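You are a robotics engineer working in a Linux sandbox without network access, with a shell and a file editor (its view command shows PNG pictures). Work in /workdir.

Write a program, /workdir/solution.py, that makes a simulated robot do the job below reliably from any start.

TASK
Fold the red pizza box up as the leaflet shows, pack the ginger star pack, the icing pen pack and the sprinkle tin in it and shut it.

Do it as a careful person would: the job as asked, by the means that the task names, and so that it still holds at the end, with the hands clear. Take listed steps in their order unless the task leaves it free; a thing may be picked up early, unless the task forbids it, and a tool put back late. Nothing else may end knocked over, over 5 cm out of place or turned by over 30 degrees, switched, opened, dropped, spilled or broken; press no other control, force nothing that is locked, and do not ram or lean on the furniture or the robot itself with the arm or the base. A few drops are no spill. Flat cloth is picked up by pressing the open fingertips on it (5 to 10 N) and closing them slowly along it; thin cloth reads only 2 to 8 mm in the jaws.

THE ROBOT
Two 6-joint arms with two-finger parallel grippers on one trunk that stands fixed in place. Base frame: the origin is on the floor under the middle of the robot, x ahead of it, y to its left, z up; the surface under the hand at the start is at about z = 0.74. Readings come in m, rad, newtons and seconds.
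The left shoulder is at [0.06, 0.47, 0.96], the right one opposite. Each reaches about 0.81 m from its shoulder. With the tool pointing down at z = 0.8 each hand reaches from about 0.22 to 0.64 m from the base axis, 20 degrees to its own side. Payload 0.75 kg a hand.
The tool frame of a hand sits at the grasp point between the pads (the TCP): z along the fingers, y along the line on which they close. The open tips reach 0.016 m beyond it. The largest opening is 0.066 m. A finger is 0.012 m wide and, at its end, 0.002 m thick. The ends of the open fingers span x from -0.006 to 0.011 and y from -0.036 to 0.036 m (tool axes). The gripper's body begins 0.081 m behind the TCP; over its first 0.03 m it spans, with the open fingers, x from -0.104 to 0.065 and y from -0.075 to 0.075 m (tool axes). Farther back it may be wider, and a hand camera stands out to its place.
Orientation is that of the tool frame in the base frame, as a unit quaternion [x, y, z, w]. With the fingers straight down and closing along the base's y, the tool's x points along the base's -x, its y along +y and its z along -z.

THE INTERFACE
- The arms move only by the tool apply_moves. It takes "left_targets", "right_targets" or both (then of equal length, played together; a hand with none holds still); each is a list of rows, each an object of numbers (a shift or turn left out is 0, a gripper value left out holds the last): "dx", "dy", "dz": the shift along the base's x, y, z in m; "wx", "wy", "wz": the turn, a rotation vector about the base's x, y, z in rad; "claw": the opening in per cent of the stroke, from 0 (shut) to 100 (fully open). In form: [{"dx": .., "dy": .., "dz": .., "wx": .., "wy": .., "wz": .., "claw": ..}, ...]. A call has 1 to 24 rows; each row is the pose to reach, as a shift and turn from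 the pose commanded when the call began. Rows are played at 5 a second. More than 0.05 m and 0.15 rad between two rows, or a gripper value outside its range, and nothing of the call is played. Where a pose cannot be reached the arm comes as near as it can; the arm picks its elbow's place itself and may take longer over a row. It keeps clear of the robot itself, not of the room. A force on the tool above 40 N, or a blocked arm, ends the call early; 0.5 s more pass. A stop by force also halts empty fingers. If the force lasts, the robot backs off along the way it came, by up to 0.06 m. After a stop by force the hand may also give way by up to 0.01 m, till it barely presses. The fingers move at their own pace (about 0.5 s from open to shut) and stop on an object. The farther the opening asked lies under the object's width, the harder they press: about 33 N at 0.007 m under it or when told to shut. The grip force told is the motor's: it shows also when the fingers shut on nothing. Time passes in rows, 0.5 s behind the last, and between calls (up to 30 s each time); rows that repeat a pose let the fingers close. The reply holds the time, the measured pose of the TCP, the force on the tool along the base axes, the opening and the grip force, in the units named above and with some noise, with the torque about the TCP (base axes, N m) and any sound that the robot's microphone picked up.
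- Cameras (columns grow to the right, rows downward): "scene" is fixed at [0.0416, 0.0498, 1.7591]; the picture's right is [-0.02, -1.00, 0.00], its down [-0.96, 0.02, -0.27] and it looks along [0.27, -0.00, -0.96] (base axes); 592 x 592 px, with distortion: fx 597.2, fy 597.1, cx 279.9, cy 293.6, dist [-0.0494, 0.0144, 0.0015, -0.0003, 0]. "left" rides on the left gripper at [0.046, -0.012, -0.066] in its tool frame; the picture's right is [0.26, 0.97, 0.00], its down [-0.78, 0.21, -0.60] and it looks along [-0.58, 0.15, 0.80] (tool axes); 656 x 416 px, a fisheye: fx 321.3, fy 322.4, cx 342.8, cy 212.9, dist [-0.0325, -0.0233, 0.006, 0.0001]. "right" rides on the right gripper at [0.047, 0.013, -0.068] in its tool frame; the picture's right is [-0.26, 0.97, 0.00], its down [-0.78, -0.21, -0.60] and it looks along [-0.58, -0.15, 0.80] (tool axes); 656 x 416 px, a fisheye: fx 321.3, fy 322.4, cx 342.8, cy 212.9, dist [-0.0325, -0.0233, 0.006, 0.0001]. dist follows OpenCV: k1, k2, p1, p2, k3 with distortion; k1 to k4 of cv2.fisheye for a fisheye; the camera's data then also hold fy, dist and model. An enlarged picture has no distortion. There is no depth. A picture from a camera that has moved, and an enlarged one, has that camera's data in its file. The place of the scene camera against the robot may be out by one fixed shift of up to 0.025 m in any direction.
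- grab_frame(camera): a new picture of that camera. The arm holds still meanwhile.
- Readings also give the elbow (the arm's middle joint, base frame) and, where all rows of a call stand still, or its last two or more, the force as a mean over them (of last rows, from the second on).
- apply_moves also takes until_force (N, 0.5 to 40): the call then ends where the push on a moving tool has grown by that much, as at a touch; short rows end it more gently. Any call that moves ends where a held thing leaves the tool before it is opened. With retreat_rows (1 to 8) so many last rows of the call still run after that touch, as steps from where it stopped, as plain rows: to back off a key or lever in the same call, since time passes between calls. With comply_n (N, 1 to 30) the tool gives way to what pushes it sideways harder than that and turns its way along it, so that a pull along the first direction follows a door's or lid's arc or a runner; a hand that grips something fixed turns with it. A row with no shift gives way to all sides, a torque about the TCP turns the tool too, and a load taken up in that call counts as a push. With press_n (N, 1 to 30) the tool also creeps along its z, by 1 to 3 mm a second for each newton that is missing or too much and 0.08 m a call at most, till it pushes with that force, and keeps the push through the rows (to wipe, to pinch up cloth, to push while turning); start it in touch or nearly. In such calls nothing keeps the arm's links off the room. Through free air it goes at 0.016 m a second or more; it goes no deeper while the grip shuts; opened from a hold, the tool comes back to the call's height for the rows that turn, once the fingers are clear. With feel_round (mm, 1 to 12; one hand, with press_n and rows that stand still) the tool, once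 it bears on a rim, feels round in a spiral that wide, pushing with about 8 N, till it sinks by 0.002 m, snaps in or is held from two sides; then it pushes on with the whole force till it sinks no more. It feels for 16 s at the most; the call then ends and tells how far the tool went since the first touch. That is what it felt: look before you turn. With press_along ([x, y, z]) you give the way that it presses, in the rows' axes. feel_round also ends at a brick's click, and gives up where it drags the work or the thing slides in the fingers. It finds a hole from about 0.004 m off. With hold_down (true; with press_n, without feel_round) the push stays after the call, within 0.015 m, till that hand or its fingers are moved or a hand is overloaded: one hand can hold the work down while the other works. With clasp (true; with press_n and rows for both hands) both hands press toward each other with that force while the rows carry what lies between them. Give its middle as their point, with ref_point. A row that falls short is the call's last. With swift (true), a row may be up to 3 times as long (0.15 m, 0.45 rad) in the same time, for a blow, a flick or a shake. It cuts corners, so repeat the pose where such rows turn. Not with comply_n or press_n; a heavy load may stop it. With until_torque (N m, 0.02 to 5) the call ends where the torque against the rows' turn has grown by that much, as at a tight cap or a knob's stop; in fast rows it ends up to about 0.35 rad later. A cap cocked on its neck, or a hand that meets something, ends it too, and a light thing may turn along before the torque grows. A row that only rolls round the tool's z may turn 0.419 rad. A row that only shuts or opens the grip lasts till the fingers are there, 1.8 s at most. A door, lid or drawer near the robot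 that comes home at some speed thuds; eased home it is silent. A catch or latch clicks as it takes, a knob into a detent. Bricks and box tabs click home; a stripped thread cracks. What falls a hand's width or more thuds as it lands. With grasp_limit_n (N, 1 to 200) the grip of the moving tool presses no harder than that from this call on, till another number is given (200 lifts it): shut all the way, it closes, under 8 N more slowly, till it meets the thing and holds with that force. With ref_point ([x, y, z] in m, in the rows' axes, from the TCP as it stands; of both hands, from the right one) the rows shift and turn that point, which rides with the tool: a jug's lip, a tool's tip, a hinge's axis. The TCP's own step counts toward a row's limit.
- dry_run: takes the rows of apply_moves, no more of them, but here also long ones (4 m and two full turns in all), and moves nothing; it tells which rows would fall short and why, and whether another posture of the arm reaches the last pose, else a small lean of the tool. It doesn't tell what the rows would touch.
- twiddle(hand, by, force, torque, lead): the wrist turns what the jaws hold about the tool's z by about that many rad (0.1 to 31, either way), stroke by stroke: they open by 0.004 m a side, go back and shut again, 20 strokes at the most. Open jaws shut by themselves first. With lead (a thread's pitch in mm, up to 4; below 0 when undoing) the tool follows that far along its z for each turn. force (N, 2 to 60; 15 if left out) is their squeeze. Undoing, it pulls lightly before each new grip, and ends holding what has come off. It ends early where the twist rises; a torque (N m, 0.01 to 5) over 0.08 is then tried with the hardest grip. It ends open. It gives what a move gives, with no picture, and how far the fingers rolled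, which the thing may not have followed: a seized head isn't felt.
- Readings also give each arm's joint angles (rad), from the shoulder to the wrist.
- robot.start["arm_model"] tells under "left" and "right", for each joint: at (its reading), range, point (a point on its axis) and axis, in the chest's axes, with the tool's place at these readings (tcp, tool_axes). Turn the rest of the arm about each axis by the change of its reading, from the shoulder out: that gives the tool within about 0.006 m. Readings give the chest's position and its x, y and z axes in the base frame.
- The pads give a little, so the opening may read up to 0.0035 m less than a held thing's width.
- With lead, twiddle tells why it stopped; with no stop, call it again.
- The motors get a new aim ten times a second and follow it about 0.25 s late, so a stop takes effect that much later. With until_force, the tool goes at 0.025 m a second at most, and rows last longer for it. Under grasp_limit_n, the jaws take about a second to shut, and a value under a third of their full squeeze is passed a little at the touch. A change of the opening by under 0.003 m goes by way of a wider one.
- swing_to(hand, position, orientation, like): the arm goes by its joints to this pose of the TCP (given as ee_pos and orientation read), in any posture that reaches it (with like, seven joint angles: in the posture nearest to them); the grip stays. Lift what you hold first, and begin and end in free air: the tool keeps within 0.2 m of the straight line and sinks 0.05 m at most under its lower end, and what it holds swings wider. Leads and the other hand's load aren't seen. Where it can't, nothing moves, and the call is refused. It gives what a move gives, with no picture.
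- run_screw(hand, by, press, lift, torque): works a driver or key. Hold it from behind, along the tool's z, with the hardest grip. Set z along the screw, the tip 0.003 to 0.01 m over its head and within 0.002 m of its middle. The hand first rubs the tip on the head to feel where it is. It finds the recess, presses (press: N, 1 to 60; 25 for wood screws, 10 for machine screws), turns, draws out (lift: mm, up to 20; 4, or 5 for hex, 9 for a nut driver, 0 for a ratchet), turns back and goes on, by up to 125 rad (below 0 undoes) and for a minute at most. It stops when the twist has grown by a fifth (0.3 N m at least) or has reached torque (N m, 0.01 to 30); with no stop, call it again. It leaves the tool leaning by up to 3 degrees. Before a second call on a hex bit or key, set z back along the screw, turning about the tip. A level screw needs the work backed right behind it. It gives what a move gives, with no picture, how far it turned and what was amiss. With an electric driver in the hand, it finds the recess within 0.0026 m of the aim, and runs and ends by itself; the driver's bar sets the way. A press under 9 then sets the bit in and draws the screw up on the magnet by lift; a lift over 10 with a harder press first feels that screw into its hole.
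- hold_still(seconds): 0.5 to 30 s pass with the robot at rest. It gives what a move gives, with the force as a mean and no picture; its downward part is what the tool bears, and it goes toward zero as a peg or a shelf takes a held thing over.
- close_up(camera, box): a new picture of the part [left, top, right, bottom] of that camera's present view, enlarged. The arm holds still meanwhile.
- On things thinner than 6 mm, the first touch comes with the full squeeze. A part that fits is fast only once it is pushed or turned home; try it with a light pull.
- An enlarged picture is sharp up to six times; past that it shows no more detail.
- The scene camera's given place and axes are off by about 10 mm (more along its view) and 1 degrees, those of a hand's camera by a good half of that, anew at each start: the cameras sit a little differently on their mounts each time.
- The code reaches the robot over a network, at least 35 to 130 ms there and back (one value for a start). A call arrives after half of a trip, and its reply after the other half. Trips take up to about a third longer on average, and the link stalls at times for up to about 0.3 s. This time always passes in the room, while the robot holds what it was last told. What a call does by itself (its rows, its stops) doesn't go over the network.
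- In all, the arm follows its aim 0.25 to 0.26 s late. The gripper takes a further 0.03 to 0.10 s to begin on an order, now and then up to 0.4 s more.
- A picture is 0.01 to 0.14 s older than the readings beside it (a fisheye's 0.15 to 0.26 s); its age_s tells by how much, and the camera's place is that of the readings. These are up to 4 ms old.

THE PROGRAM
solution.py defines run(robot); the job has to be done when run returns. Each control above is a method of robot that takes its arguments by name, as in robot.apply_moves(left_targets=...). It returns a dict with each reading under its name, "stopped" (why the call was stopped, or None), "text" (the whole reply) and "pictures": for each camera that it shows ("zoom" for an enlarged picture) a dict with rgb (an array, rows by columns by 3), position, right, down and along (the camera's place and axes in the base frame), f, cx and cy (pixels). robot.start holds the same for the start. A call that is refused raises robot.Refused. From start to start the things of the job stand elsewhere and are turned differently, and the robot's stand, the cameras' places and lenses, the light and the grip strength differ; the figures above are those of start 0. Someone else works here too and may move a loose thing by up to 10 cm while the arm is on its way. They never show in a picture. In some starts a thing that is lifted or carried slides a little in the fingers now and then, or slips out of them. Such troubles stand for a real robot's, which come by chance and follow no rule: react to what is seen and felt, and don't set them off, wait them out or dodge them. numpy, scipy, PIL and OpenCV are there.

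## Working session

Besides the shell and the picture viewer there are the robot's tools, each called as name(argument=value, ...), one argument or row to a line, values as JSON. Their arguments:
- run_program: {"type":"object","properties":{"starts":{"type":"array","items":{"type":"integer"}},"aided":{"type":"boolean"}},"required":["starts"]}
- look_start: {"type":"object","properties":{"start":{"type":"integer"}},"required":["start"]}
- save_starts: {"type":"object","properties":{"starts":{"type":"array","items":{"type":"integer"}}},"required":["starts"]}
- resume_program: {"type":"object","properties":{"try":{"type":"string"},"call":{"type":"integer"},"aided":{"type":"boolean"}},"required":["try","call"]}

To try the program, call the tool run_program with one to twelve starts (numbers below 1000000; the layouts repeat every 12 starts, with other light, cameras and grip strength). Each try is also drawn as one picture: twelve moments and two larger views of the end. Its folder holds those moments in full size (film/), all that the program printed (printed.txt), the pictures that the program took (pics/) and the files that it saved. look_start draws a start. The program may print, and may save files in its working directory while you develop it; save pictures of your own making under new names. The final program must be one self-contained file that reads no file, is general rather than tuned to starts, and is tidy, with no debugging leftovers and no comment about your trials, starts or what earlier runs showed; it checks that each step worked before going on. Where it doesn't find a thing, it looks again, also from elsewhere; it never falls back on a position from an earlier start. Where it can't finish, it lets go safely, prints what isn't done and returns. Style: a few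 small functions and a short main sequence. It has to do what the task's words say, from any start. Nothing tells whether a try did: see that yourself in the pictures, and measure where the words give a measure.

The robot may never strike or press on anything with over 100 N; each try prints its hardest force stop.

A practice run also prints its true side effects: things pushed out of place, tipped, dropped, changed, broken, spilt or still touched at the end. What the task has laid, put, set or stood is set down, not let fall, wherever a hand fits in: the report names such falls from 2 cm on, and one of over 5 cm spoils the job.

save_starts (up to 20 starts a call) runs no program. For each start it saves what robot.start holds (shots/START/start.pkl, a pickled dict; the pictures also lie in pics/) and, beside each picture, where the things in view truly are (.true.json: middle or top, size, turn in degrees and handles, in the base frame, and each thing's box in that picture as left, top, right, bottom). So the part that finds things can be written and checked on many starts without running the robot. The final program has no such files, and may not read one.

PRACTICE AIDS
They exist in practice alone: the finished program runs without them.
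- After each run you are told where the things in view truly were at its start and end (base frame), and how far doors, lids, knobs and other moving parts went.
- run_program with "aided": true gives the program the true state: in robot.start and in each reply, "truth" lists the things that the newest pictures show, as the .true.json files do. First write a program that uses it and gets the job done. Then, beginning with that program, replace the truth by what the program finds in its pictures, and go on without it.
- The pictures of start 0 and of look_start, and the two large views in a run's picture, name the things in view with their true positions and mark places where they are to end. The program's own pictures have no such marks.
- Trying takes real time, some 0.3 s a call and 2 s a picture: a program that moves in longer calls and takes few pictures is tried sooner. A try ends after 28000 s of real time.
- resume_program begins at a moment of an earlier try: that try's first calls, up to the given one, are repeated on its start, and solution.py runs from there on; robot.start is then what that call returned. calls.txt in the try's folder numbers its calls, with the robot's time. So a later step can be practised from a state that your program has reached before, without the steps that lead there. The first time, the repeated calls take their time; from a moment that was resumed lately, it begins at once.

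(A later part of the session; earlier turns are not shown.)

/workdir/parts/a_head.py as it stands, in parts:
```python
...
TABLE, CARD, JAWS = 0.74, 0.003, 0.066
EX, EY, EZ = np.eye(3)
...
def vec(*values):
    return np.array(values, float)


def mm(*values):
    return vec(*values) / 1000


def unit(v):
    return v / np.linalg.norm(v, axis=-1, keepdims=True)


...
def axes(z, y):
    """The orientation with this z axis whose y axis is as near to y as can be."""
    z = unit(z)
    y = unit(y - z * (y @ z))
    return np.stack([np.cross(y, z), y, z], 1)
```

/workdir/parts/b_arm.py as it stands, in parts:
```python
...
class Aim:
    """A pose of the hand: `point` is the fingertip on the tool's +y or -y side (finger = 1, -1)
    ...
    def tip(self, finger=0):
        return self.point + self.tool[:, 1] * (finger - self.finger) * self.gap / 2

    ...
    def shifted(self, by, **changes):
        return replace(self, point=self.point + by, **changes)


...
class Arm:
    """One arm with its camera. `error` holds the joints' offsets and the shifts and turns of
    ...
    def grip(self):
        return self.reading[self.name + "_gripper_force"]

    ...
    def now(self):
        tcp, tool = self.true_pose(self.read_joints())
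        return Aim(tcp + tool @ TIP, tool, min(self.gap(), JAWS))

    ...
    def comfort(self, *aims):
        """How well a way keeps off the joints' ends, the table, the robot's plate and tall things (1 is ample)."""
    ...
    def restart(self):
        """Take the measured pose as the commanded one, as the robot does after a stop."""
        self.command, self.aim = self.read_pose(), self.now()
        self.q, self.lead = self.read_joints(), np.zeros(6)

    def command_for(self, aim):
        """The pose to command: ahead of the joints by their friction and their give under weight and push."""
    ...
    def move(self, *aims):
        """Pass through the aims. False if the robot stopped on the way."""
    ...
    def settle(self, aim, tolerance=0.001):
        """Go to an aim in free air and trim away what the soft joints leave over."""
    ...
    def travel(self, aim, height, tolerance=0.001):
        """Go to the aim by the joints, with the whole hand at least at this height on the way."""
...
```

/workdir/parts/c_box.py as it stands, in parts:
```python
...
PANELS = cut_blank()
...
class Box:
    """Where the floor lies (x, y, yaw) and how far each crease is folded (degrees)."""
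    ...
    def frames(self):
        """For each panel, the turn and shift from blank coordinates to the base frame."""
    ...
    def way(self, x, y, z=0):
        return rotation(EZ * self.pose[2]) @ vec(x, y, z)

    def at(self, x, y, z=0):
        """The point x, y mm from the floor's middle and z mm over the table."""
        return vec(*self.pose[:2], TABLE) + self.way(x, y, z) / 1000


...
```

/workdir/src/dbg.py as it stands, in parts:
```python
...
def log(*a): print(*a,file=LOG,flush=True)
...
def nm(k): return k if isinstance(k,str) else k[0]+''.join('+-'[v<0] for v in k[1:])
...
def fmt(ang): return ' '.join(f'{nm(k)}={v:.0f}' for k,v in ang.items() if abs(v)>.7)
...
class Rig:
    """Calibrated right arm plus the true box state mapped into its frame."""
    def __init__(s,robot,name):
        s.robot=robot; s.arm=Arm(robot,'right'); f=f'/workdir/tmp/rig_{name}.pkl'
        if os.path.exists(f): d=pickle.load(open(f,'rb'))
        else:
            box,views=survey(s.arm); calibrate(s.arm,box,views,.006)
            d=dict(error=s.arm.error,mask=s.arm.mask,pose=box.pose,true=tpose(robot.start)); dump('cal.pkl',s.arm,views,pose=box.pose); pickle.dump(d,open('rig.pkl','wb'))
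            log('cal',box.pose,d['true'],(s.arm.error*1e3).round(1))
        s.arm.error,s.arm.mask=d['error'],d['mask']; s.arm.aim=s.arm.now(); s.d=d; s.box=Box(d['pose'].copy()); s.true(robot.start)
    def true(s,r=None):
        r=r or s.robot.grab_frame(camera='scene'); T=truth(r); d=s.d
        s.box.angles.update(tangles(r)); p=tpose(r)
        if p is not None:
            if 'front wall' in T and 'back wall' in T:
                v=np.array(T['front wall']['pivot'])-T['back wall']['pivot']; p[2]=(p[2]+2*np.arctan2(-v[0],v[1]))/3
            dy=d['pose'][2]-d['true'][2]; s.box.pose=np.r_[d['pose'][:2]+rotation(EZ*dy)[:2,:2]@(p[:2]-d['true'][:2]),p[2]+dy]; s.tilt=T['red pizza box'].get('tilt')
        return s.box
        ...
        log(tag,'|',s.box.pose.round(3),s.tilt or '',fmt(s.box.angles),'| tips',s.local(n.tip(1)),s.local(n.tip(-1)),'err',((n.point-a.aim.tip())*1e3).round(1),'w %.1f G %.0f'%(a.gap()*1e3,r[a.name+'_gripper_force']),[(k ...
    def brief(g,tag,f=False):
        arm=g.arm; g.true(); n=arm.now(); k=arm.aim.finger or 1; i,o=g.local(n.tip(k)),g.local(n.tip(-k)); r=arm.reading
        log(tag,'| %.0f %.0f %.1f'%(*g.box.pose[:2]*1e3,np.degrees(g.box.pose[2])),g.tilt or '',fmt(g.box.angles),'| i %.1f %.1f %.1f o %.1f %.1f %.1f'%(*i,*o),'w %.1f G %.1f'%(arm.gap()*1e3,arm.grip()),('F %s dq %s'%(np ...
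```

View /workdir/start0/pics/000_scene.png

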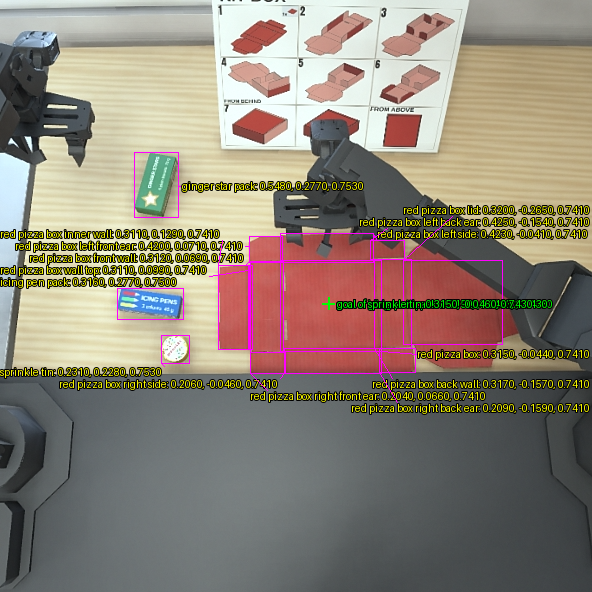

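View /workdir/tmp/leaf.png

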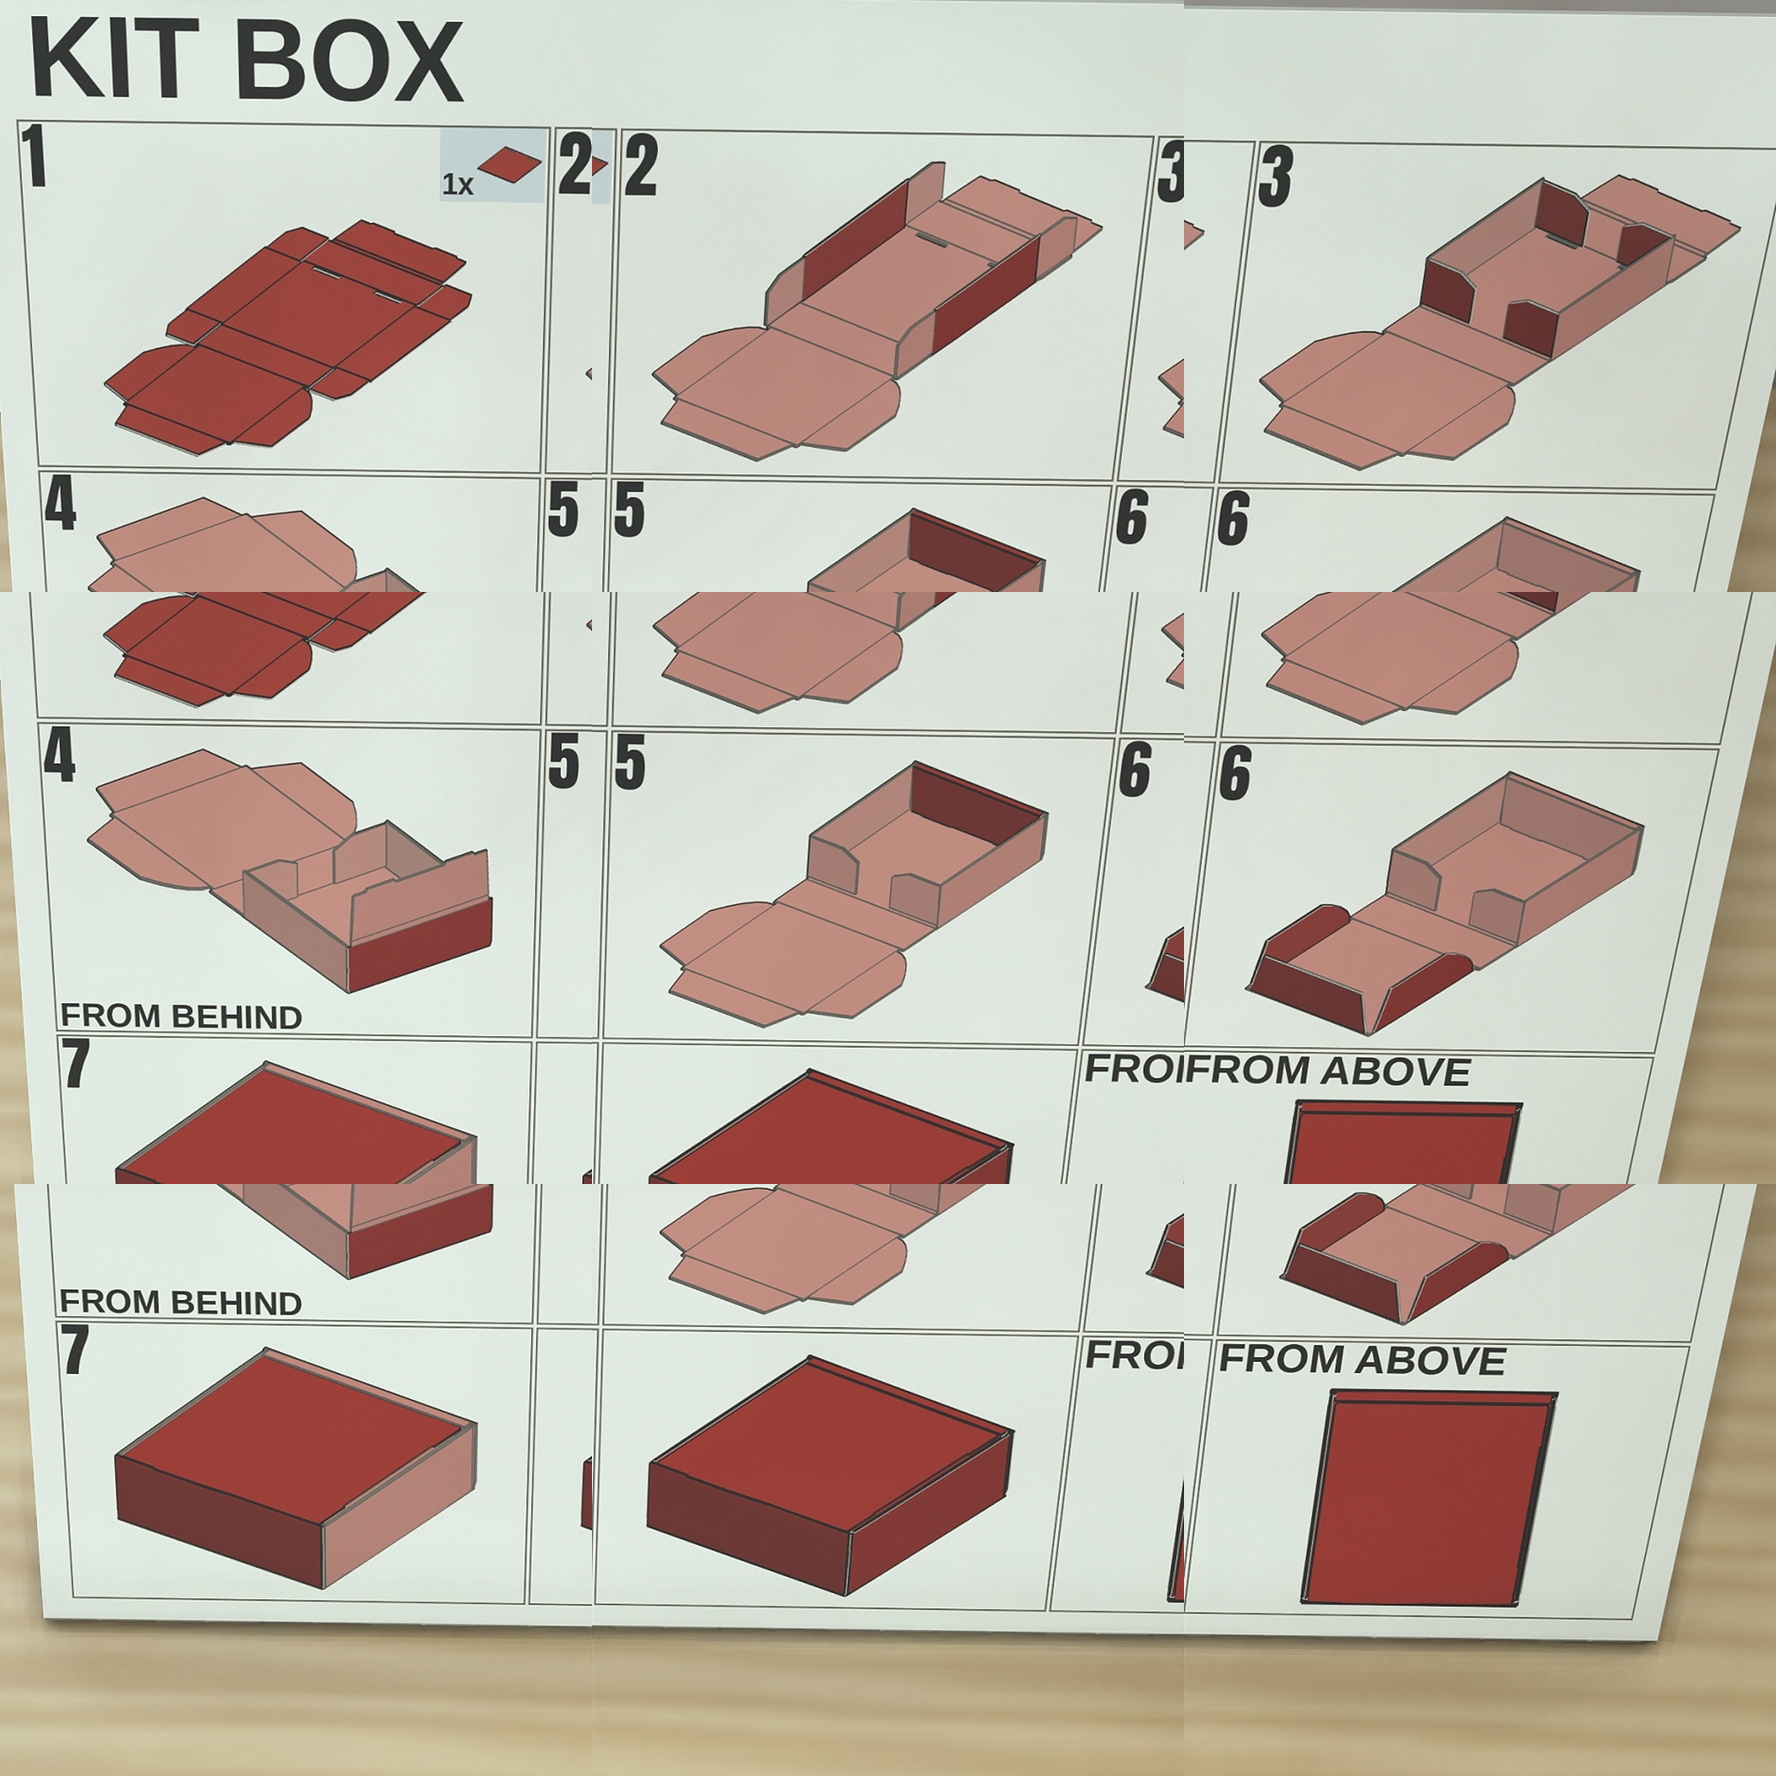

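```bash
cd /workdir; cat start0/pics/000_scene.true.json | head -c 6000; ls runs/034_start9 runs/034_start9/film; cat runs/034_start9/log.txt | head -80
```

```text
runs/034_start9:
cal.pkl
calls.txt
film
film.png
log.txt
pics
printed.txt
rig.pkl
solution.py

runs/034_start9/film:
00_0s.png
01_49s.png
02_83s.png
03_102s.png
04_124s.png
05_146s.png
06_171s.png
07_190s.png
08_199s.png
09_216s.png
10_225s.png
11_232s.png
cal [0.4228 0.0019 0.0543] [0.419  0.004  0.0524] [ -2.5   3.3   0.    5.5 -23.  -19.4  -0.8  -1.4   1.    2.1  -1.7  -0.9  -7.3   1.5   5.6  -3.2   6.6   6.1]
dragged | 433 -162 0.9   | i -40.4 -242.8 22.6 o 25.5 -240.6 22.3 w 65.9 G 0.0   
dragged | 413 -218 0.3   | i -35.4 -106.6 22.6 o 30.6 -105.9 22.1 w 66.1 G 0.0   
closed 55.5 c 0.8 F 30 | 412 -217 0.1   | i 74.5 0.0 2.5 o 134.0 -0.0 -0.3 w 59.5 G 13.3 F [-5. -4. 31.] dq [  1.  -3.   7.   1. -11.   5.]  
5 F 32 | 412 -217 0.1  side+=8 | i 74.6 0.0 2.5 o 133.5 -0.1 7.0 w 59.0 G 11.8 F [12.  4. 23.] dq [-4.  6. -9. 16.  8. -8.]  
14 F 32 | 412 -217 -0.1  side+=18 | i 74.4 0.3 2.7 o 130.9 0.1 16.2 w 58.1 G 10.4 F [14.  5. 25.] dq [ -4.   2.  -4.  20.   3. -10.]  
23 F 32 | 411 -217 -0.3  side+=28 | i 75.1 0.5 3.3 o 128.7 0.2 25.2 w 57.9 G 8.1 F [14.  5. 26.] dq [ -5.   1.  -8.  33.   9. -18.]  
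32 F 31 | 411 -217 -0.7  side+=11 | i 75.1 1.0 3.5 o 120.3 -0.1 30.7 w 52.7 G 0.0 F [ 9.  3. 28.] dq [ -4.  -2.  -1.  49.  -2. -14.]  
42 F 28 | 411 -217 -0.7  side+=11 | i 74.9 1.0 4.1 o 114.3 -0.7 38.1 w 52.0 G 0.1 F [ 7.  1. 30.] dq [ -7.  -7.   0.  42. -21.   0.]  
off | 410 -217 -0.3  side+=11 | i 57.4 -0.7 65.8 o 110.1 -0.1 105.5 w 66.2 G 0.0   
closed 50.6 c -1.7 F 31 | 409 -217 -0.7  side+=11 | i 66.1 -226.5 1.7 o 121.3 -226.7 -0.9 w 55.3 G 16.4 F [-2. -2. 33.] dq [ -2.  -0.   5.  -1. -10.   8.]  
5 F 35 | 409 -217 -0.7  side+=11 wing+=10 | i 66.4 -226.6 2.3 o 120.8 -226.8 6.9 w 54.6 G 14.9 F [14. -0. 21.] dq [-4.  4. -4.  5.  3.  1.]  
14 F 35 | 408 -217 -0.7  side+=11 wing+=21 | i 65.8 -226.7 2.4 o 118.8 -227.1 15.0 w 54.4 G 13.0 F [15.  0. 25.] dq [-2.  4. -6. -4. 14. 15.]  
23 F 36 | 408 -217 -0.7  side+=11 wing+=32 | i 65.9 -226.6 2.7 o 115.0 -227.1 22.7 w 53.1 G 9.6 F [17.  0. 24.] dq [-2.  2. -7.  8. 20.  5.]  
stopped None | 408 -217 -0.7  side+=11 wing+=12 | i 65.8 -226.6 2.1 o 107.4 -227.6 24.9 w 47.5 G 0.1   [('right hand out of reach, approached as far as the arm can', "row 5 (row 5: the arm can't take that pose from this posture; short by 0.003 m and 0.017 rad)")]
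off | 398 -213 -3.6  side+=11 wing+=12 | i 44.0 -226.2 45.7 o 87.2 -223.8 65.3 w 47.5 G 0.1   
stopped stopped in row 6 (right hand): the force on the tool passed its limit at 44 N (the readings are from after the stop); the commanded pose is now the measured one | 421 -233 -20.6 1 wing+=12 wing-=-2 side+=11 side-=1 | i -37.1 -224.0 3.0 o -94.8 -244.6 1.6 w 61.3 G 0.7  stopped in row 6 (right hand): the force on the tool passed its limit at 44 N (the readings are from after the stop); the commanded pose is now the measured one [('stopped in row 6 (right hand)', 'the force on the tool passed its limit at 44 N (the readings are from after the stop); the commanded pose is now the measured one')]
off | 421 -233 -20.6  wing+=12 wing-=-1 side+=11 side-=1 | i -35.0 -221.4 78.8 o -92.4 -242.0 76.5 w 61.0 G 0.0   
closed 50.8 c 0.8 F 21 | 420 -235 -20.6  wing+=12 side-=1 side+=11 | i -1.6 -291.4 2.0 o -1.4 -345.9 -0.9 w 54.6 G 13.1 F [ 0. -5. 28.] dq [-2. -1.  6.  2. -5. -9.]  
5 F 31 | 424 -233 -21.1  flap=10 wing+=12 side-=1 side+=11 | i -2.4 -293.2 2.3 o -2.2 -346.8 6.7 w 53.8 G 10.4 F [-5. -4. 10.] dq [-2. -2.  7. 10. -5. -6.]  
14 F 24 | 424 -233 -21.1  flap=21 wing+=12 side-=1 side+=11 | i -1.8 -293.5 2.1 o -1.6 -345.0 14.6 w 53.0 G 8.2 F [-10.  -5.  37.] dq [-4. -2.  6.  7. -7. -5.]  
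23 F 21 | 424 -233 -21.1  flap=32 wing+=12 side-=1 side+=11 | i -1.8 -293.7 2.6 o -1.7 -341.8 22.3 w 52.0 G 4.8 F [-7. -7. 31.] dq [ -7.  -7.   9.   8. -13.  -6.]  
stopped stopped in row 6 (right hand): the force on the tool passed its limit at 52 N (the readings are from after the stop); the commanded pose is now the measured one | 424 -234 -21.1  flap=14 wing+=12 side-=1 side+=11 | i -2.1 -293.7 3.9 o -2.1 -343.1 34.0 w 57.9 G 0.1  stopped in row 6 (right hand): the force on the tool passed its limit at 52 N (the readings are from after the stop); the commanded pose is now the measured one [('stopped in row 6 (right hand)', 'the force on the tool passed its limit at 52 N (the readings are from after the stop); the commanded pose is now the measured one')]
off | 424 -234 -21.1  flap=14 wing+=12 side-=1 side+=11 | i 1.3 -276.1 71.4 o 1.1 -325.6 101.5 w 57.9 G 0.0   
closed 52.0 c 0.1 F 31 | 422 -238 -20.9  flap=14 wing+=12 side+=11 side-=1 top=2 | i 1.8 140.9 2.4 o 2.1 196.8 -0.0 w 56.0 G 12.7 F [-7. -5. 31.] dq [ -3.  -9.  18.   4. -18.  -1.]  
5 F 33 | 422 -238 -20.9  flap=14 wing+=12 side+=11 side-=1 inner=6 top=4 | i 1.5 141.1 2.4 o 1.9 196.4 7.2 w 55.6 G 18.5 F [11. 14. 22.] dq [ 1.  2. -1. -5. -2.  7.]  
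14 F 33 | 422 -239 -20.4  flap=14 wing+=12 side+=11 side-=1 inner=11 top=8 | i 2.1 141.1 2.4 o 2.4 194.8 15.6 w 55.3 G 16.4 F [11. 14. 26.] dq [ 1.  1. -1. -8.  1.  1.]  
23 F 33 | 423 -241 -19.8  flap=14 wing+=12 side+=11 side-=1 inner=15 top=13 | i 2.0 141.9 3.0 o 2.4 192.7 23.7 w 54.9 G 9.3 F [12. 15. 26.] dq [  3.   2.  -8. -24.  14.  10.]  
32 F 33 | 423 -241 -19.8  flap=14 wing+=12 side+=11 side-=1 inner=25 top=14 | i 1.7 142.0 3.4 o 2.1 188.4 32.0 w 54.5 G 7.4 F [10. 12. 27.] dq [  1.  -3.   1. -16.   2.   4.]  
42 F 32 | 423 -241 -19.9  flap=14 wing+=12 side+=11 side-=1 inner=42 top=7 | i 1.8 142.9 3.8 o 1.6 182.1 38.5 w 52.3 G 5.8 F [ 7. 10. 27.] dq [  2.  -3.  -1. -30.  -4.  10.]  
off | 422 -242 -20.1  flap=14 wing+=12 side+=11 side-=1 inner=17 | i 0.3 126.1 66.2 o 1.4 178.7 105.9 w 65.9 G 0.0   
closed 55.5 c 1.2 F 28 | 422 -242 -20.0  inner=17 side+=11 side-=1 | i -77.3 0.9 2.5 o -134.7 1.0 -0.3 w 57.5 G 5.8 F [-1.  5. 15.] dq [ 1.  2. -3.  5.  2. -3.]  
5 F 25 | 422 -242 -20.0  inner=17 side+=11 side-=9 | i -78.0 1.0 2.7 o -134.3 0.9 7.4 w 56.5 G 4.5 F [-10.  -2.  30.] dq [ 7.  0.  2. -5. -5.  7.]  
14 F 17 | 423 -242 -19.8  inner=17 side+=11 side-=2 | i -78.0 1.2 2.6 o -136.6 0.7 16.9 w 60.3 G 0.1 F [-18.  -1.  40.] dq [11. -2.  2. -7. -2.  2.]  
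23 F 20 | 423 -241 -19.8  inner=17 side+=11 side-=2 | i -78.4 0.3 2.9 o -127.8 -0.3 22.8 w 53.3 G 0.1 F [-9. -2. 20.] dq [  8.   1.  -1. -17. -12.  -0.]  
32 F 20 | 423 -241 -19.8  inner=17 side+=11 side-=2 | i -77.9 0.4 3.2 o -123.0 -0.4 30.3 w 52.6 G 0.0 F [-12.  -1.  27.] dq [ 11.  -3.   0. -17. -10.  -2.]  
42 F 21 | 423 -241 -19.8  inner=17 side+=11 side-=2 | i -77.6 0.3 3.7 o -117.5 -0.5 37.6 w 52.3 G 0.0 F [-12.  -0.  25.] dq [ 14.  -8.   2. -23. -15.   1.]  
off | 423 -241 -19.8  inner=17 side+=11 side-=2 | i -58.0 -0.0 66.3 o -110.8 0.5 106.0 w 66.2 G 0.0   cat: start0/pics/000_scene.true.json: No such file or directory
```

```bash
cd /workdir; ls shots shots/1 shots/1/pics; cat tmp/lay.py | head -40; cat tmp/load.py; python3 -c "
from PIL import Image
print(Image.open('tmp/starts.png').size)"
```

```text
shots:
0
1
10
11
12
13
2
20
24
3
32
4
44
5
6
7
8
9

shots/1:
pics
start.pkl

shots/1/pics:
000_left.json
000_left.png
000_left.true.json
000_right.json
000_right.png
000_right.true.json
000_scene.json
000_scene.png
000_scene.true.json
exec(open('src/base0.py').read()+open('src/kin.py').read()+open('src/vis0.py').read())
import pickle,json,glob
tiles=[]
for s in range(12):
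    st=pickle.load(open(f'shots/{s}/start.pkl','rb')); T={}
    for f in glob.glob(f'shots/{s}/pics/*.true.json'):
        j=json.load(open(f)); j=j['things'] if isinstance(j,dict) and 'things' in j else j
        for t in j: T[t['name']]=t
    print(s,*[(n[:4],np.round(T[n]['centre'][:2],2).tolist(),T[n].get('yaw')) for n in('red pizza box','leaflet','ginger star pack','icing pen pack','sprinkle tin') if n in T],np.round(st['left_ee_pos'],2),np.round(st['right_ee_pos'],2))
    cam=Cam(st['pictures']['scene']); xs=np.arange(1.0,-.05,-.004); ys=np.arange(.6,-.85,-.004)
    P=np.stack(np.broadcast_arrays(xs[:,None],ys[None],.74),-1)
    im=sample(cam.rgb,cam.pix(P)).copy()
    for y in(.47,-.47): cv2.circle(im,(int((.6-y)/.004),int((1-.06)/.004)),int(.565/.004),(0,255,0),1)
    cv2.line(im,(0,int((1-.177)/.004)),(400,int((1-.177)/.004)),(0,0,255),1)
    cv2.putText(im,str(s),(5,20),0,.7,(255,255,0),2); tiles.append(im)
cv2.imwrite('tmp/m.png',np.vstack([np.hstack(tiles[i:i+4]) for i in(0,4,8)])[...,::-1])
import pickle,glob,sys
exec(''.join(open(f).read() for f in sorted(glob.glob('/workdir/parts/[a-y]_*.py')))+open('/workdir/src/dbg.py').read().replace("open('log.txt','w')","sys.stdout"))
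class Mock:
    def __init__(s,n=10): s.start=pickle.load(open(f'/workdir/shots/{n}/start.pkl','rb'))
def restore(path,n=10,name='right'):
    d=pickle.load(open(path,'rb')); m=Mock(n); arm=Arm(m,name); arm.error=d['error']; arm.mask=d['mask']
    return arm,[View(dict(m.start['pictures'][name],rgb=v['rgb']),arm,v['q']) for v in d['views']],d
(1920, 1440)
```

View /workdir/tmp/starts.png

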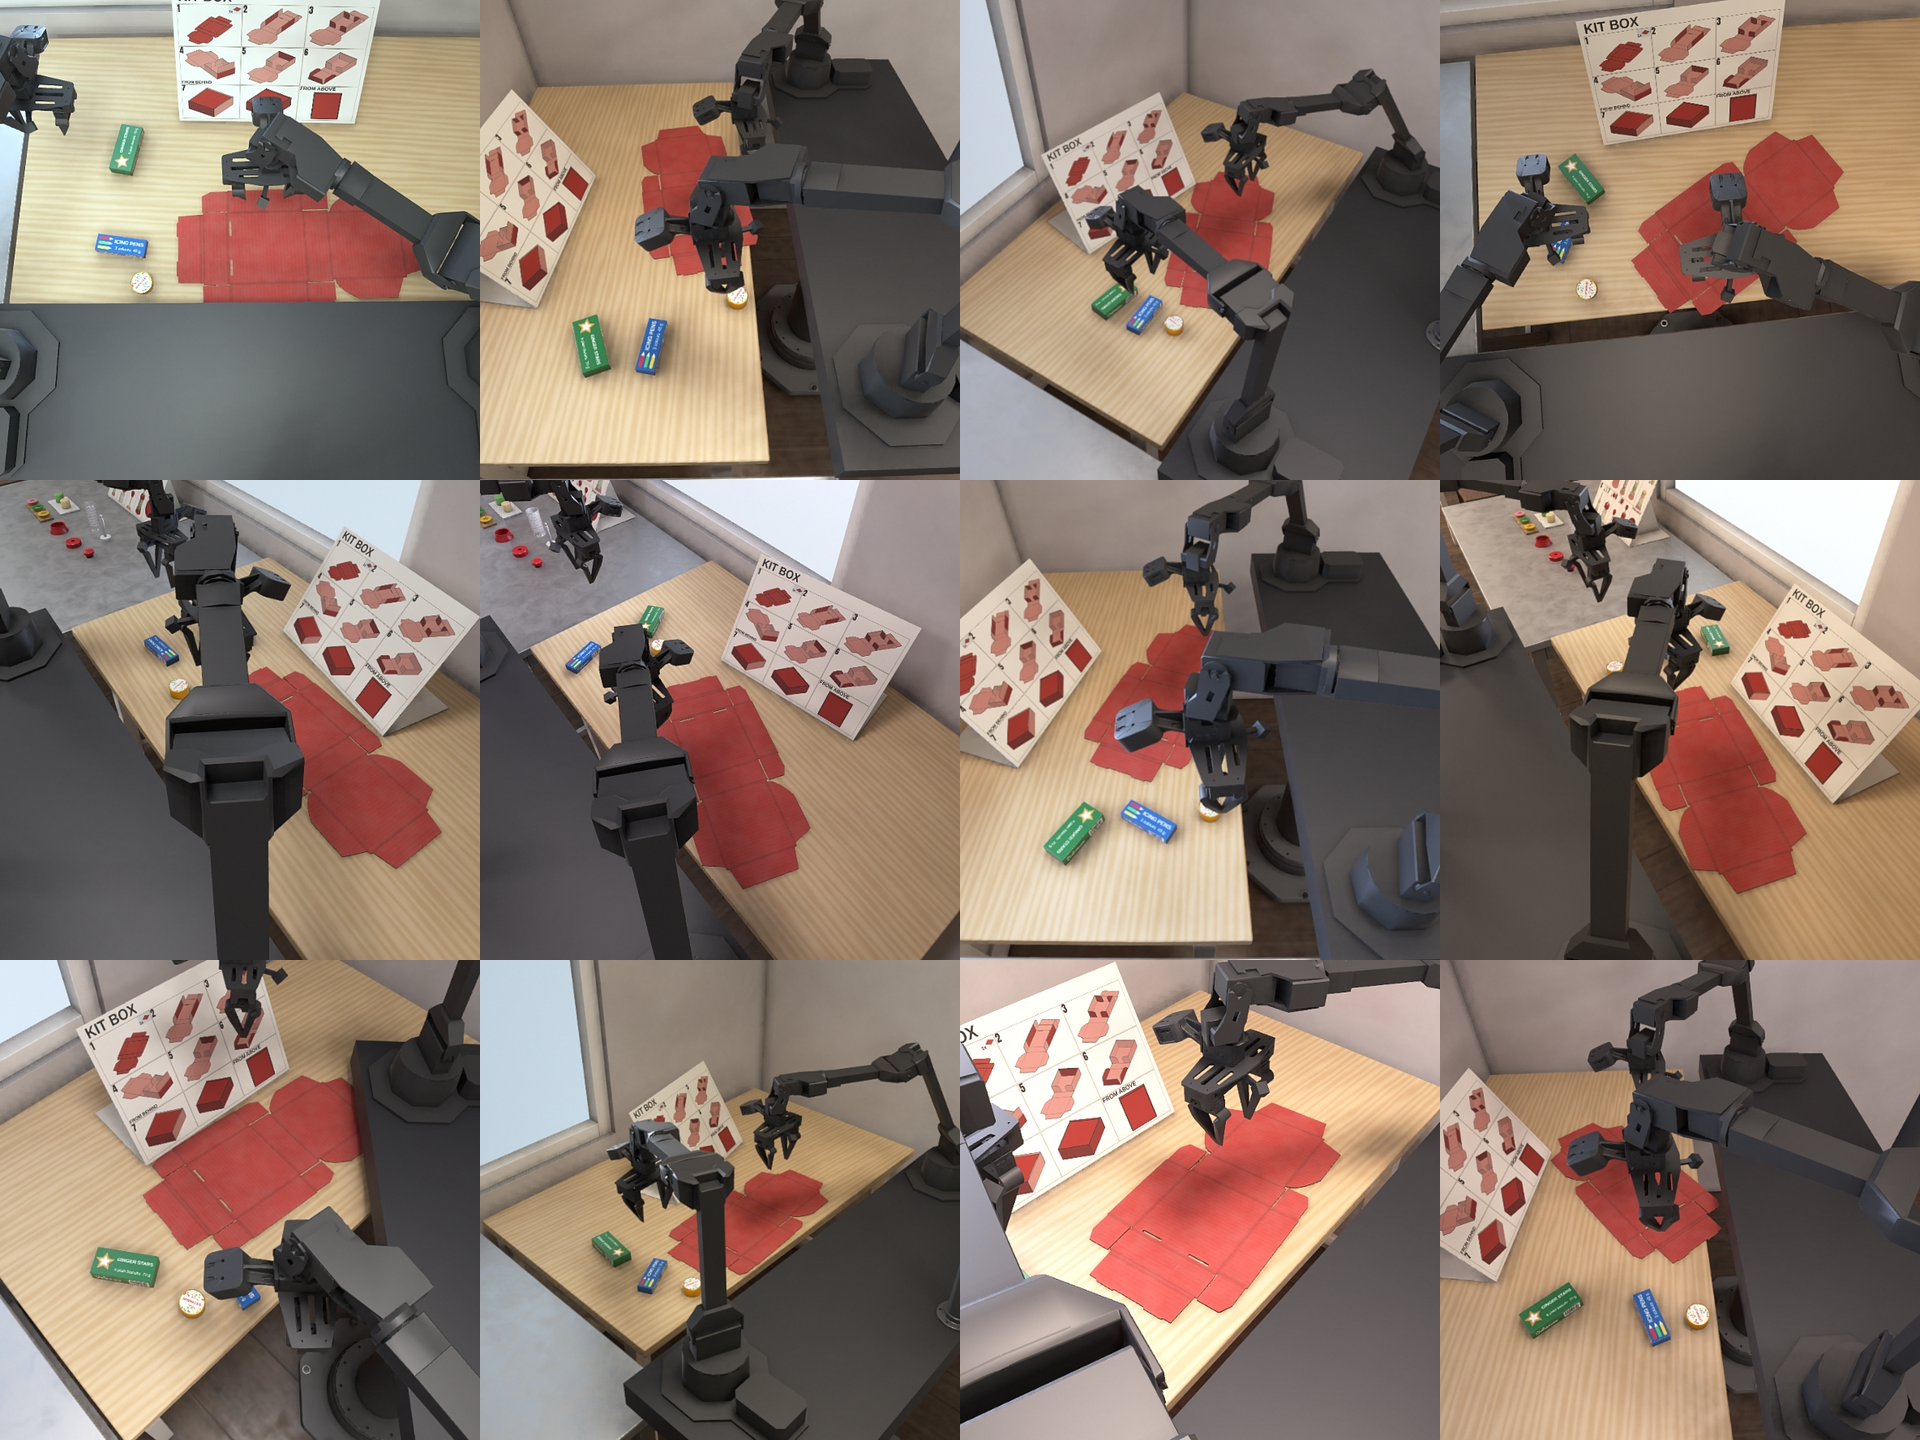

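```bash
cd /workdir
cat > parts/f_fold.py <<'E'


# ---------------------------------------------------------------- folding with one hand

PAD_SLOPE, CLAW_STEP = 0.09, 0.0034
FLAPS = {"inner": (["top", "inner"], [7.1, 49.7], 0), "front": (["front", "top", "inner"], [52.9, 7.1, 49.7], 0),
         "flap": (["flap"], [44.3], 0), **{("side", s): ([("side", s)], [53.2], 0) for s in (1, -1)},
         **{("wing", s): ([("wing", s)], [44], -236) for s in (1, -1)}}


def overfold(rest):
    """How far a crease must be folded to spring back to this angle."""
    return 13 + rest / 0.6


class Flap:
    """A flap and the hand that folds it. The inner fingertip holds the card down `back` metres inside the
    crease, the hand leans about that tip, and the outer finger moves the flap."""

    def __init__(self, arm, box, name):
        self.arm, self.name, (chain, self.lengths, along) = arm, name, FLAPS[name]
        panel = PANELS[chain[0]]
        spin, shift = box.frames()[panel.parent]
        self.out = spin @ np.cross(EZ, panel.axis)
        self.origin = shift + spin @ (panel.pivot + np.abs(panel.axis) * along / 1000) + EZ * CARD / 2
        self.angles = vec(*(box.angles.get(link, 0) for link in chain))
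        self.angle = self.angles.sum() if name == "inner" else self.angles[0]
        self.length = (sum(self.lengths) if name == "inner" else self.lengths[0]) / 1000
        self.back, comforts = 0.007, {}
        for self.finger in (1, -1):
            comforts[self.finger] = arm.comfort(self.aim(-3, 0.06), self.aim(40, 0.05))
        self.finger = max(comforts, key=comforts.get)
        self.comfort = comforts[self.finger]

    def aim(self, lean, gap, push=0, **more):
        cos, sin = np.cos(np.radians(lean)), np.sin(np.radians(lean))
        tool = axes(sin * self.out - cos * EZ, -self.finger * (cos * self.out + sin * EZ))
        return Aim(self.origin - self.out * self.back, tool, gap, self.finger, -push * (EZ + 0.2 * self.out), **more)

    def gap(self, angle, lean):
        """The opening at which the outer finger touches the flap at this angle."""
        angles = [angle / 2] * 2 if self.name == "inner" else [angle, *self.angles[1:]]
        heading = np.radians(np.repeat(np.cumsum(angles), np.round(vec(*self.lengths) * 4).astype(int)))
        ways = np.exp(1j * heading)
        underside = np.cumsum(ways) / 4000 - 0.5j * CARD * (1 + ways) + self.back
        seen = underside * np.exp(-1j * np.radians(lean))
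        return (seen.real - PAD_SLOPE * seen.imag)[seen.imag >= min(0, seen.imag.max())].max()

    def straddle(self, gap, push):
        """Come down with the outer finger clear of the flap's edge and press the inner one on the card."""
        clear = self.out * max(self.gap(self.angle, -3) + 0.004 - gap, 0) * (self.angle > 20)
        above = self.aim(-3, gap).shifted(EZ * 0.005)
        height = TABLE + 0.075 + 0.05 * (self.name == "front")
        self.arm.travel(above.shifted(clear), height) and self.arm.settle(above)
        landed = self.arm.move(self.aim(-3, gap, rows=2), self.aim(-3, gap, push))
        self.find_tip()
        return landed

    def find_tip(self):
        self.back = (self.origin - self.arm.now().tip(self.finger)) @ self.out

    def leave(self):
        self.arm.move(replace(self.arm.aim, push=EZ * 0, rows=1))
        self.arm.move(self.arm.aim.shifted(0.03 * (EZ - self.arm.aim.tool[:, 2])))

    def pinch(self):
        """Lift a low flap: squeeze it between its edge and the crease and lean the hand."""
        arm, push = self.arm, 24
        self.back = 0.012
        self.back += min(JAWS - 0.003 - self.gap(min(self.angle, 20), -3), 0)
        self.back = max(self.back, 0.008 * (self.name == "front"))
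        claw = wide = min(self.gap(self.angle, -3) + 0.003 + 0.003 * (self.angle > 6), JAWS)

        def hold(lean, rows):
            gap = max(min(arm.gap(), claw + 0.003), claw)
            return arm.move(self.aim(lean, gap, push, squeeze=gap - claw, rows=rows))

        def tighten(lean, force):
            nonlocal claw
            least = self.gap(min(lean + 78, 93 if self.name == "front" else 180), lean)
            while (arm.grip() < force or claw > wide - 0.005) and claw > least and self.back > -0.002:
                claw -= CLAW_STEP
                if not hold(lean, 1):
                    return False
                self.find_tip()
            return True

        leans = (5, 14, 22) if self.angle < 6 else (5, 14, 23, 32, 41)
        going = self.straddle(wide, push) and tighten(-3, 10)
        NOTE("closed", self)
        for lean in leans:
            going = going and hold(lean, 6) and (self.angle < 6 or tighten(lean, 6))
            NOTE(lean, self)
        if going:
            push = 16
            hold(leans[-1] / 2, 6) and arm.move(self.aim(leans[-1] / 2 - 3, wide, 8, rows=4))
        self.leave()

    def bend(self, target):
        """Fold a raised flap over, as far toward the target as one stroke can."""
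        lean, push = 36, 14
        self.back = 0
        self.back = min(JAWS + 0.002 - self.gap(self.angle, -3), 0.88 * self.length)
        wide = min(self.gap(self.angle, -3) + 0.01, JAWS)
        if self.straddle(wide, push):
            limit = lean + 80
            if self.back > 0.024:
                limit = lean + 89 + np.degrees(np.arcsin(self.back * np.cos(np.radians(lean + 5)) / self.length))
            upright = self.aim(-3, min(self.gap(max(self.angle, 72), -3), wide), push, rows=5)
            leaning = self.aim(lean, self.gap(lean + 72, lean), push, rows=10)
            over = self.aim(lean, self.gap(min(target, limit), lean), push, rows=8)
            going = self.arm.move(upright, leaning, over)
            NOTE(("over", round(limit)), self)
            going and self.arm.move(leaning, self.aim(0, wide, push / 2, rows=6))
        self.leave()


def roll_ear(arm, box, name, target):
    """Grip an ear from above and turn it about its crease."""
    _, s, e = name

    def aim(angle, flip, gap, **more):
        spin, shift = Box(box.pose, {**box.angles, name: angle}).frames()[name]
        return Aim(shift + spin @ mm(119 * s, 119 * e, 0), axes(-s * spin[:, 0], flip * spin[:, 2]), gap, **more)

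    first = box.angles.get(name, 0)
    flip = max((1, -1), key=lambda f: arm.comfort(*(aim(a, f, 0.003) for a in np.linspace(first, target, 4))))
    start = aim(first, flip, 0.03)
    arm.travel(start.shifted(-start.tool[:, 2] * 0.03), TABLE + 0.08) and arm.settle(start)
    arm.move(aim(first, flip, 0.003, squeeze=0.003, rows=4))
    NOTE("gripped")
    rest = max(first, 0.6 * (target - 13))
    arm.move(*(aim(a, flip, 0.003, squeeze=0.003, rows=2) for a in np.linspace(first, target, 17)))
    NOTE("rolled")
    arm.move(*(aim(a, flip, 0.003, squeeze=0.003) for a in np.linspace(target, rest, 9)))
    arm.move(aim(rest, flip, 0.02, rows=3))
    arm.move(arm.aim.shifted(-arm.aim.tool[:, 2] * 0.04))
E
python3 - <<'E'
s=open('/workdir/src/dbg.py').read()
s=s.replace("""        s.robot=robot; s.arm=Arm(robot,'right'); f=f'/workdir/tmp/rig_{name}.pkl'
""","""        global G; G=s
        s.robot=robot; f=f'/workdir/tmp/rig_{name}.pkl'; resumed=robot.start.get('time_s',1)>0
        if resumed:
            class M: start=pickle.load(open(f'/workdir/shots/{name}/start.pkl','rb'))
            s.arm=Arm(M,'right'); s.arm.robot=robot; s.arm.reading=robot.hold_still(seconds=.5); s.arm.restart(); s.arm.command=s.arm.command_for(s.arm.aim)
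        else: s.arm=Arm(robot,'right')
""").replace("s.true(robot.start)\n","s.true(None if resumed else robot.start)\n")
s=s.replace("""r['stopped'] or '',[(k,r[k]) for k in r if 'hand' in k or 'sound' in k or 'heard' in k] or '')
""","""(r['stopped'] or '')[:90],[(k,str(r[k])[:60]) for k in r if 'reach' in k or 'sound' in k or 'heard' in k] or '')
""")
s=s.replace("fmt(g.box.angles),'| i","fmt({k:v for k,v in g.box.angles.items() if abs(v-g.said.get(k,0))>.7 or k in keep}),'| i").replace("def brief(g,tag,f=False):","said={}\n    def brief(g,tag,f=False,keep=()):")
s+="""        g.said={k:(v if abs(v-g.said.get(k,0))>.7 else g.said.get(k,0)) for k,v in g.box.angles.items()}
VERB=True
def NOTE(tag,flap=None):
    if VERB: G.brief('  '+str(tag)+(' b %.1f'%(flap.back*1e3) if flap else ''))
_move=Arm.move
def _m(self,*aims):
    ok=_move(self,*aims)
    if not ok: log('  STOP',(self.reading['stopped'] or '')[:110],[str(self.reading[k])[:90] for k in self.reading if 'reach' in k])
    t=self.reading['text']
    for w in('click','thud','crack'):
        if w in t: log('  SOUND',t[max(t.find(w)-40,0):t.find(w)+40].replace('\\n',' '))
    return ok
Arm.move=_m
def drag(g,Y,to):
    arm=g.arm; box=g.true(); a=Aim(box.at(0,Y,10),axes(-EZ,box.way(-1,0))); arm.travel(a,TABLE+.04)
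    a=a.shifted(-EZ*.007,push=-EZ*15); arm.move(a); d=vec(*to,0)-box.at(0,0)*vec(1,1,0)
    arm.move(a.shifted(d,rows=12,push=-EZ*15+unit(d)*6)); arm.move(arm.aim.shifted(EZ*.02,push=EZ*0,rows=1)); g.brief('dragged')
def tfold(g,name,rest,tries=9):
    for k in range(tries):
        f=Flap(g.arm,g.true(),name)
        if f.angle>rest-3: break
        if f.angle<37 or name=='front': f.pinch()
        else: f.bend(overfold(rest)+(13 if name=='inner' else 0))
        g.brief('%s t=%.0f c=%.1f'%(nm(name),g.arm.reading['time_s'],f.comfort),keep=FLAPS[name][0])
"""
open('/workdir/src/dbg.py','w').write(s)
E
cat > src/y1.py <<'E'
def run(robot):
    g=Rig(robot,'10'); arm=g.arm
    drag(g,-200,(.42,-.26)); drag(g,-100,(.42,-.25))
    for s in (-1,1): tfold(g,('side',s),83)
    for e in (-1,1):
        for s in(-1,1):
            roll_ear(arm,g.true(),('ear',s,e),155); g.brief('ear t=%.0f'%arm.reading['time_s'])
E
./mk.sh src/y1.py; python3 -c "import solution"; rm -f log.txt
```

```text
(no output)
```

run_program(
  starts=[10],
  aided=true,
)

```text
start 10: the program crashed; ended at 282 s after 274 calls; force stops 2, the hardest at 40 N; side effects: none; picture: runs/035_start10/film.png
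truly, at the start (base frame, m): red pizza box middle [0.398, -0.049, 0.741], turned -174.0 degrees; ginger star pack middle [0.539, 0.25, 0.753], turned 175.0 degrees; red pizza box inside top [0.398, -0.05, 0.743], turned -174.0 degrees; icing pen pack middle [0.408, 0.267, 0.75], turned -91.0 degrees; sprinkle tin middle [0.32, 0.227, 0.753], turned 15.0 degrees; red pizza box right side middle [0.291, -0.06, 0.741], turned to -0.0 degrees (shut 90.0, open 0.0); red pizza box front wall middle [0.387, 0.064, 0.741], turned to -0.0 degrees (shut 90.0, open 0.0); red pizza box right front ear middle [0.279, 0.052, 0.741], turned to -0.0 degrees (shut 90.0, open 0.0); red pizza box back wall middle [0.41, -0.161, 0.741], turned to -0.0 degrees (shut 90.0, open 0.0); red pizza box right back ear middle [0.302, -0.172, 0.741], turned to 0.0 degrees (shut 90.0, open 0.0); red pizza box wall top middle [0.384, 0.094, 0.741], turned to -0.0 degrees (shut 90.0, open 0.0); red pizza box left side middle [0.506, -0.038, 0.741], turned to -0.0 degrees (shut 90.0, open 0.0); red pizza box inner wall middle [0.381, 0.123, 0.741], turned to -0.0 degrees (shut 90.0, open 0.0); red pizza box left front ear middle [0.494, 0.074, 0.741], turned to -0.0 degrees (shut 90.0, open 0.0); red pizza box left back ear middle [0.517, -0.15, 0.741], turned to 0.0 degrees (shut 90.0, open 0.0); red pizza box lid middle [0.421, -0.269, 0.741], turned to 0.0 degrees (shut 90.0, open 0.0)
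truly, at the end (base frame, m): red pizza box middle [0.521, -0.246, 0.742], turned -176.0 degrees; ginger star pack middle [0.539, 0.25, 0.753], turned 175.0 degrees; red pizza box inside top [0.521, -0.247, 0.743], turned -176.0 degrees; icing pen pack middle [0.408, 0.267, 0.75], turned -91.0 degrees; sprinkle tin middle [0.32, 0.227, 0.753], turned 15.0 degrees; red pizza box right side middle [0.417, -0.252, 0.756], turned to 32.2 degrees (shut 90.0, open 0.0); red pizza box right back ear middle [0.425, -0.365, 0.756], turned to 0.5 degrees (shut 90.0, open 0.0); red pizza box right front ear middle [0.41, -0.14, 0.756], turned to 0.1 degrees (shut 90.0, open 0.0); red pizza box back wall middle [0.528, -0.359, 0.741], turned to -0.0 degrees (shut 90.0, open 0.0); red pizza box front wall middle [0.514, -0.133, 0.742], turned to 0.4 degrees (shut 90.0, open 0.0); red pizza box wall top middle [0.512, -0.103, 0.742], turned to -0.1 degrees (shut 90.0, open 0.0); red pizza box inner wall middle [0.51, -0.073, 0.742], turned to -0.1 degrees (shut 90.0, open 0.0); red pizza box left side middle [0.629, -0.239, 0.742], turned to 0.3 degrees (shut 90.0, open 0.0); red pizza box right lid wing middle [0.438, -0.476, 0.742], turned to 0.5 degrees (shut 90.0, open 0.0); red pizza box left back ear middle [0.636, -0.351, 0.742], turned to 0.3 degrees (shut 90.0, open 0.0); red pizza box lid middle [0.535, -0.466, 0.741], turned to 0.0 degrees (shut 90.0, open 0.0)
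truly, parts that move: red pizza box right side turns from 90 (shut) to 0 (open) degrees: -0 at the start, -0 to 119.5 on the way, 32.2 at the end; red pizza box front wall turns from 90 (shut) to 0 (open) degrees: -0 at the start, -0 to 0.8 on the way, 0.4 at the end; red pizza box right front ear turns from 90 (shut) to 0 (open) degrees: -0 at the start, -0 to 0.2 on the way, 0.1 at the end; red pizza box back wall turns from 90 (shut) to 0 (open) degrees: -0 at the start, -0.1 to 0.3 on the way, -0 at the end; red pizza box right back ear turns from 90 (shut) to 0 (open) degrees: 0 at the start, 0 to 0.8 on the way, 0.5 at the end; red pizza box wall top turns from 90 (shut) to 0 (open) degrees: -0 at the start, -0.1 to -0 on the way, -0.1 at the end; red pizza box left side turns from 90 (shut) to 0 (open) degrees: -0 at the start, -0 to 0.5 on the way, 0.3 at the end; red pizza box inner wall turns from 90 (shut) to 0 (open) degrees: -0 at the start, -0.1 to -0 on the way, -0.1 at the end
Traceback (most recent call last):
  File "solution.py", line 774, in run
    for s in (-1,1): tfold(g,('side',s),83)
                     ~~~~~^^^^^^^^^^^^^^^^^
  File "solution.py", line 768, in tfold
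    if f.angle<37 or name=='front': f.pinch()
                                    ~~~~~~~^^
  File "solution.py", line 640, in pinch
    going = self.straddle(wide, push) and tighten(-3, 10)
            ~~~~~~~~~~~~~^^^^^^^^^^^^
  File "solution.py", line 605, in straddle
    self.arm.travel(above.shifted(clear), height) and self.arm.settle(above)
    ~~~~~~~~~~~~~~~^^^^^^^^^^^^^^^^^^^^^^^^^^^^^^
  File "solution.py", line 246, in travel
    raise Failed(f"the {self.name} arm finds no way to {aim.point.round(3)}")
<run_path>.Failed: the right arm finds no way to [ 0.586 -0.242  0.748]
```

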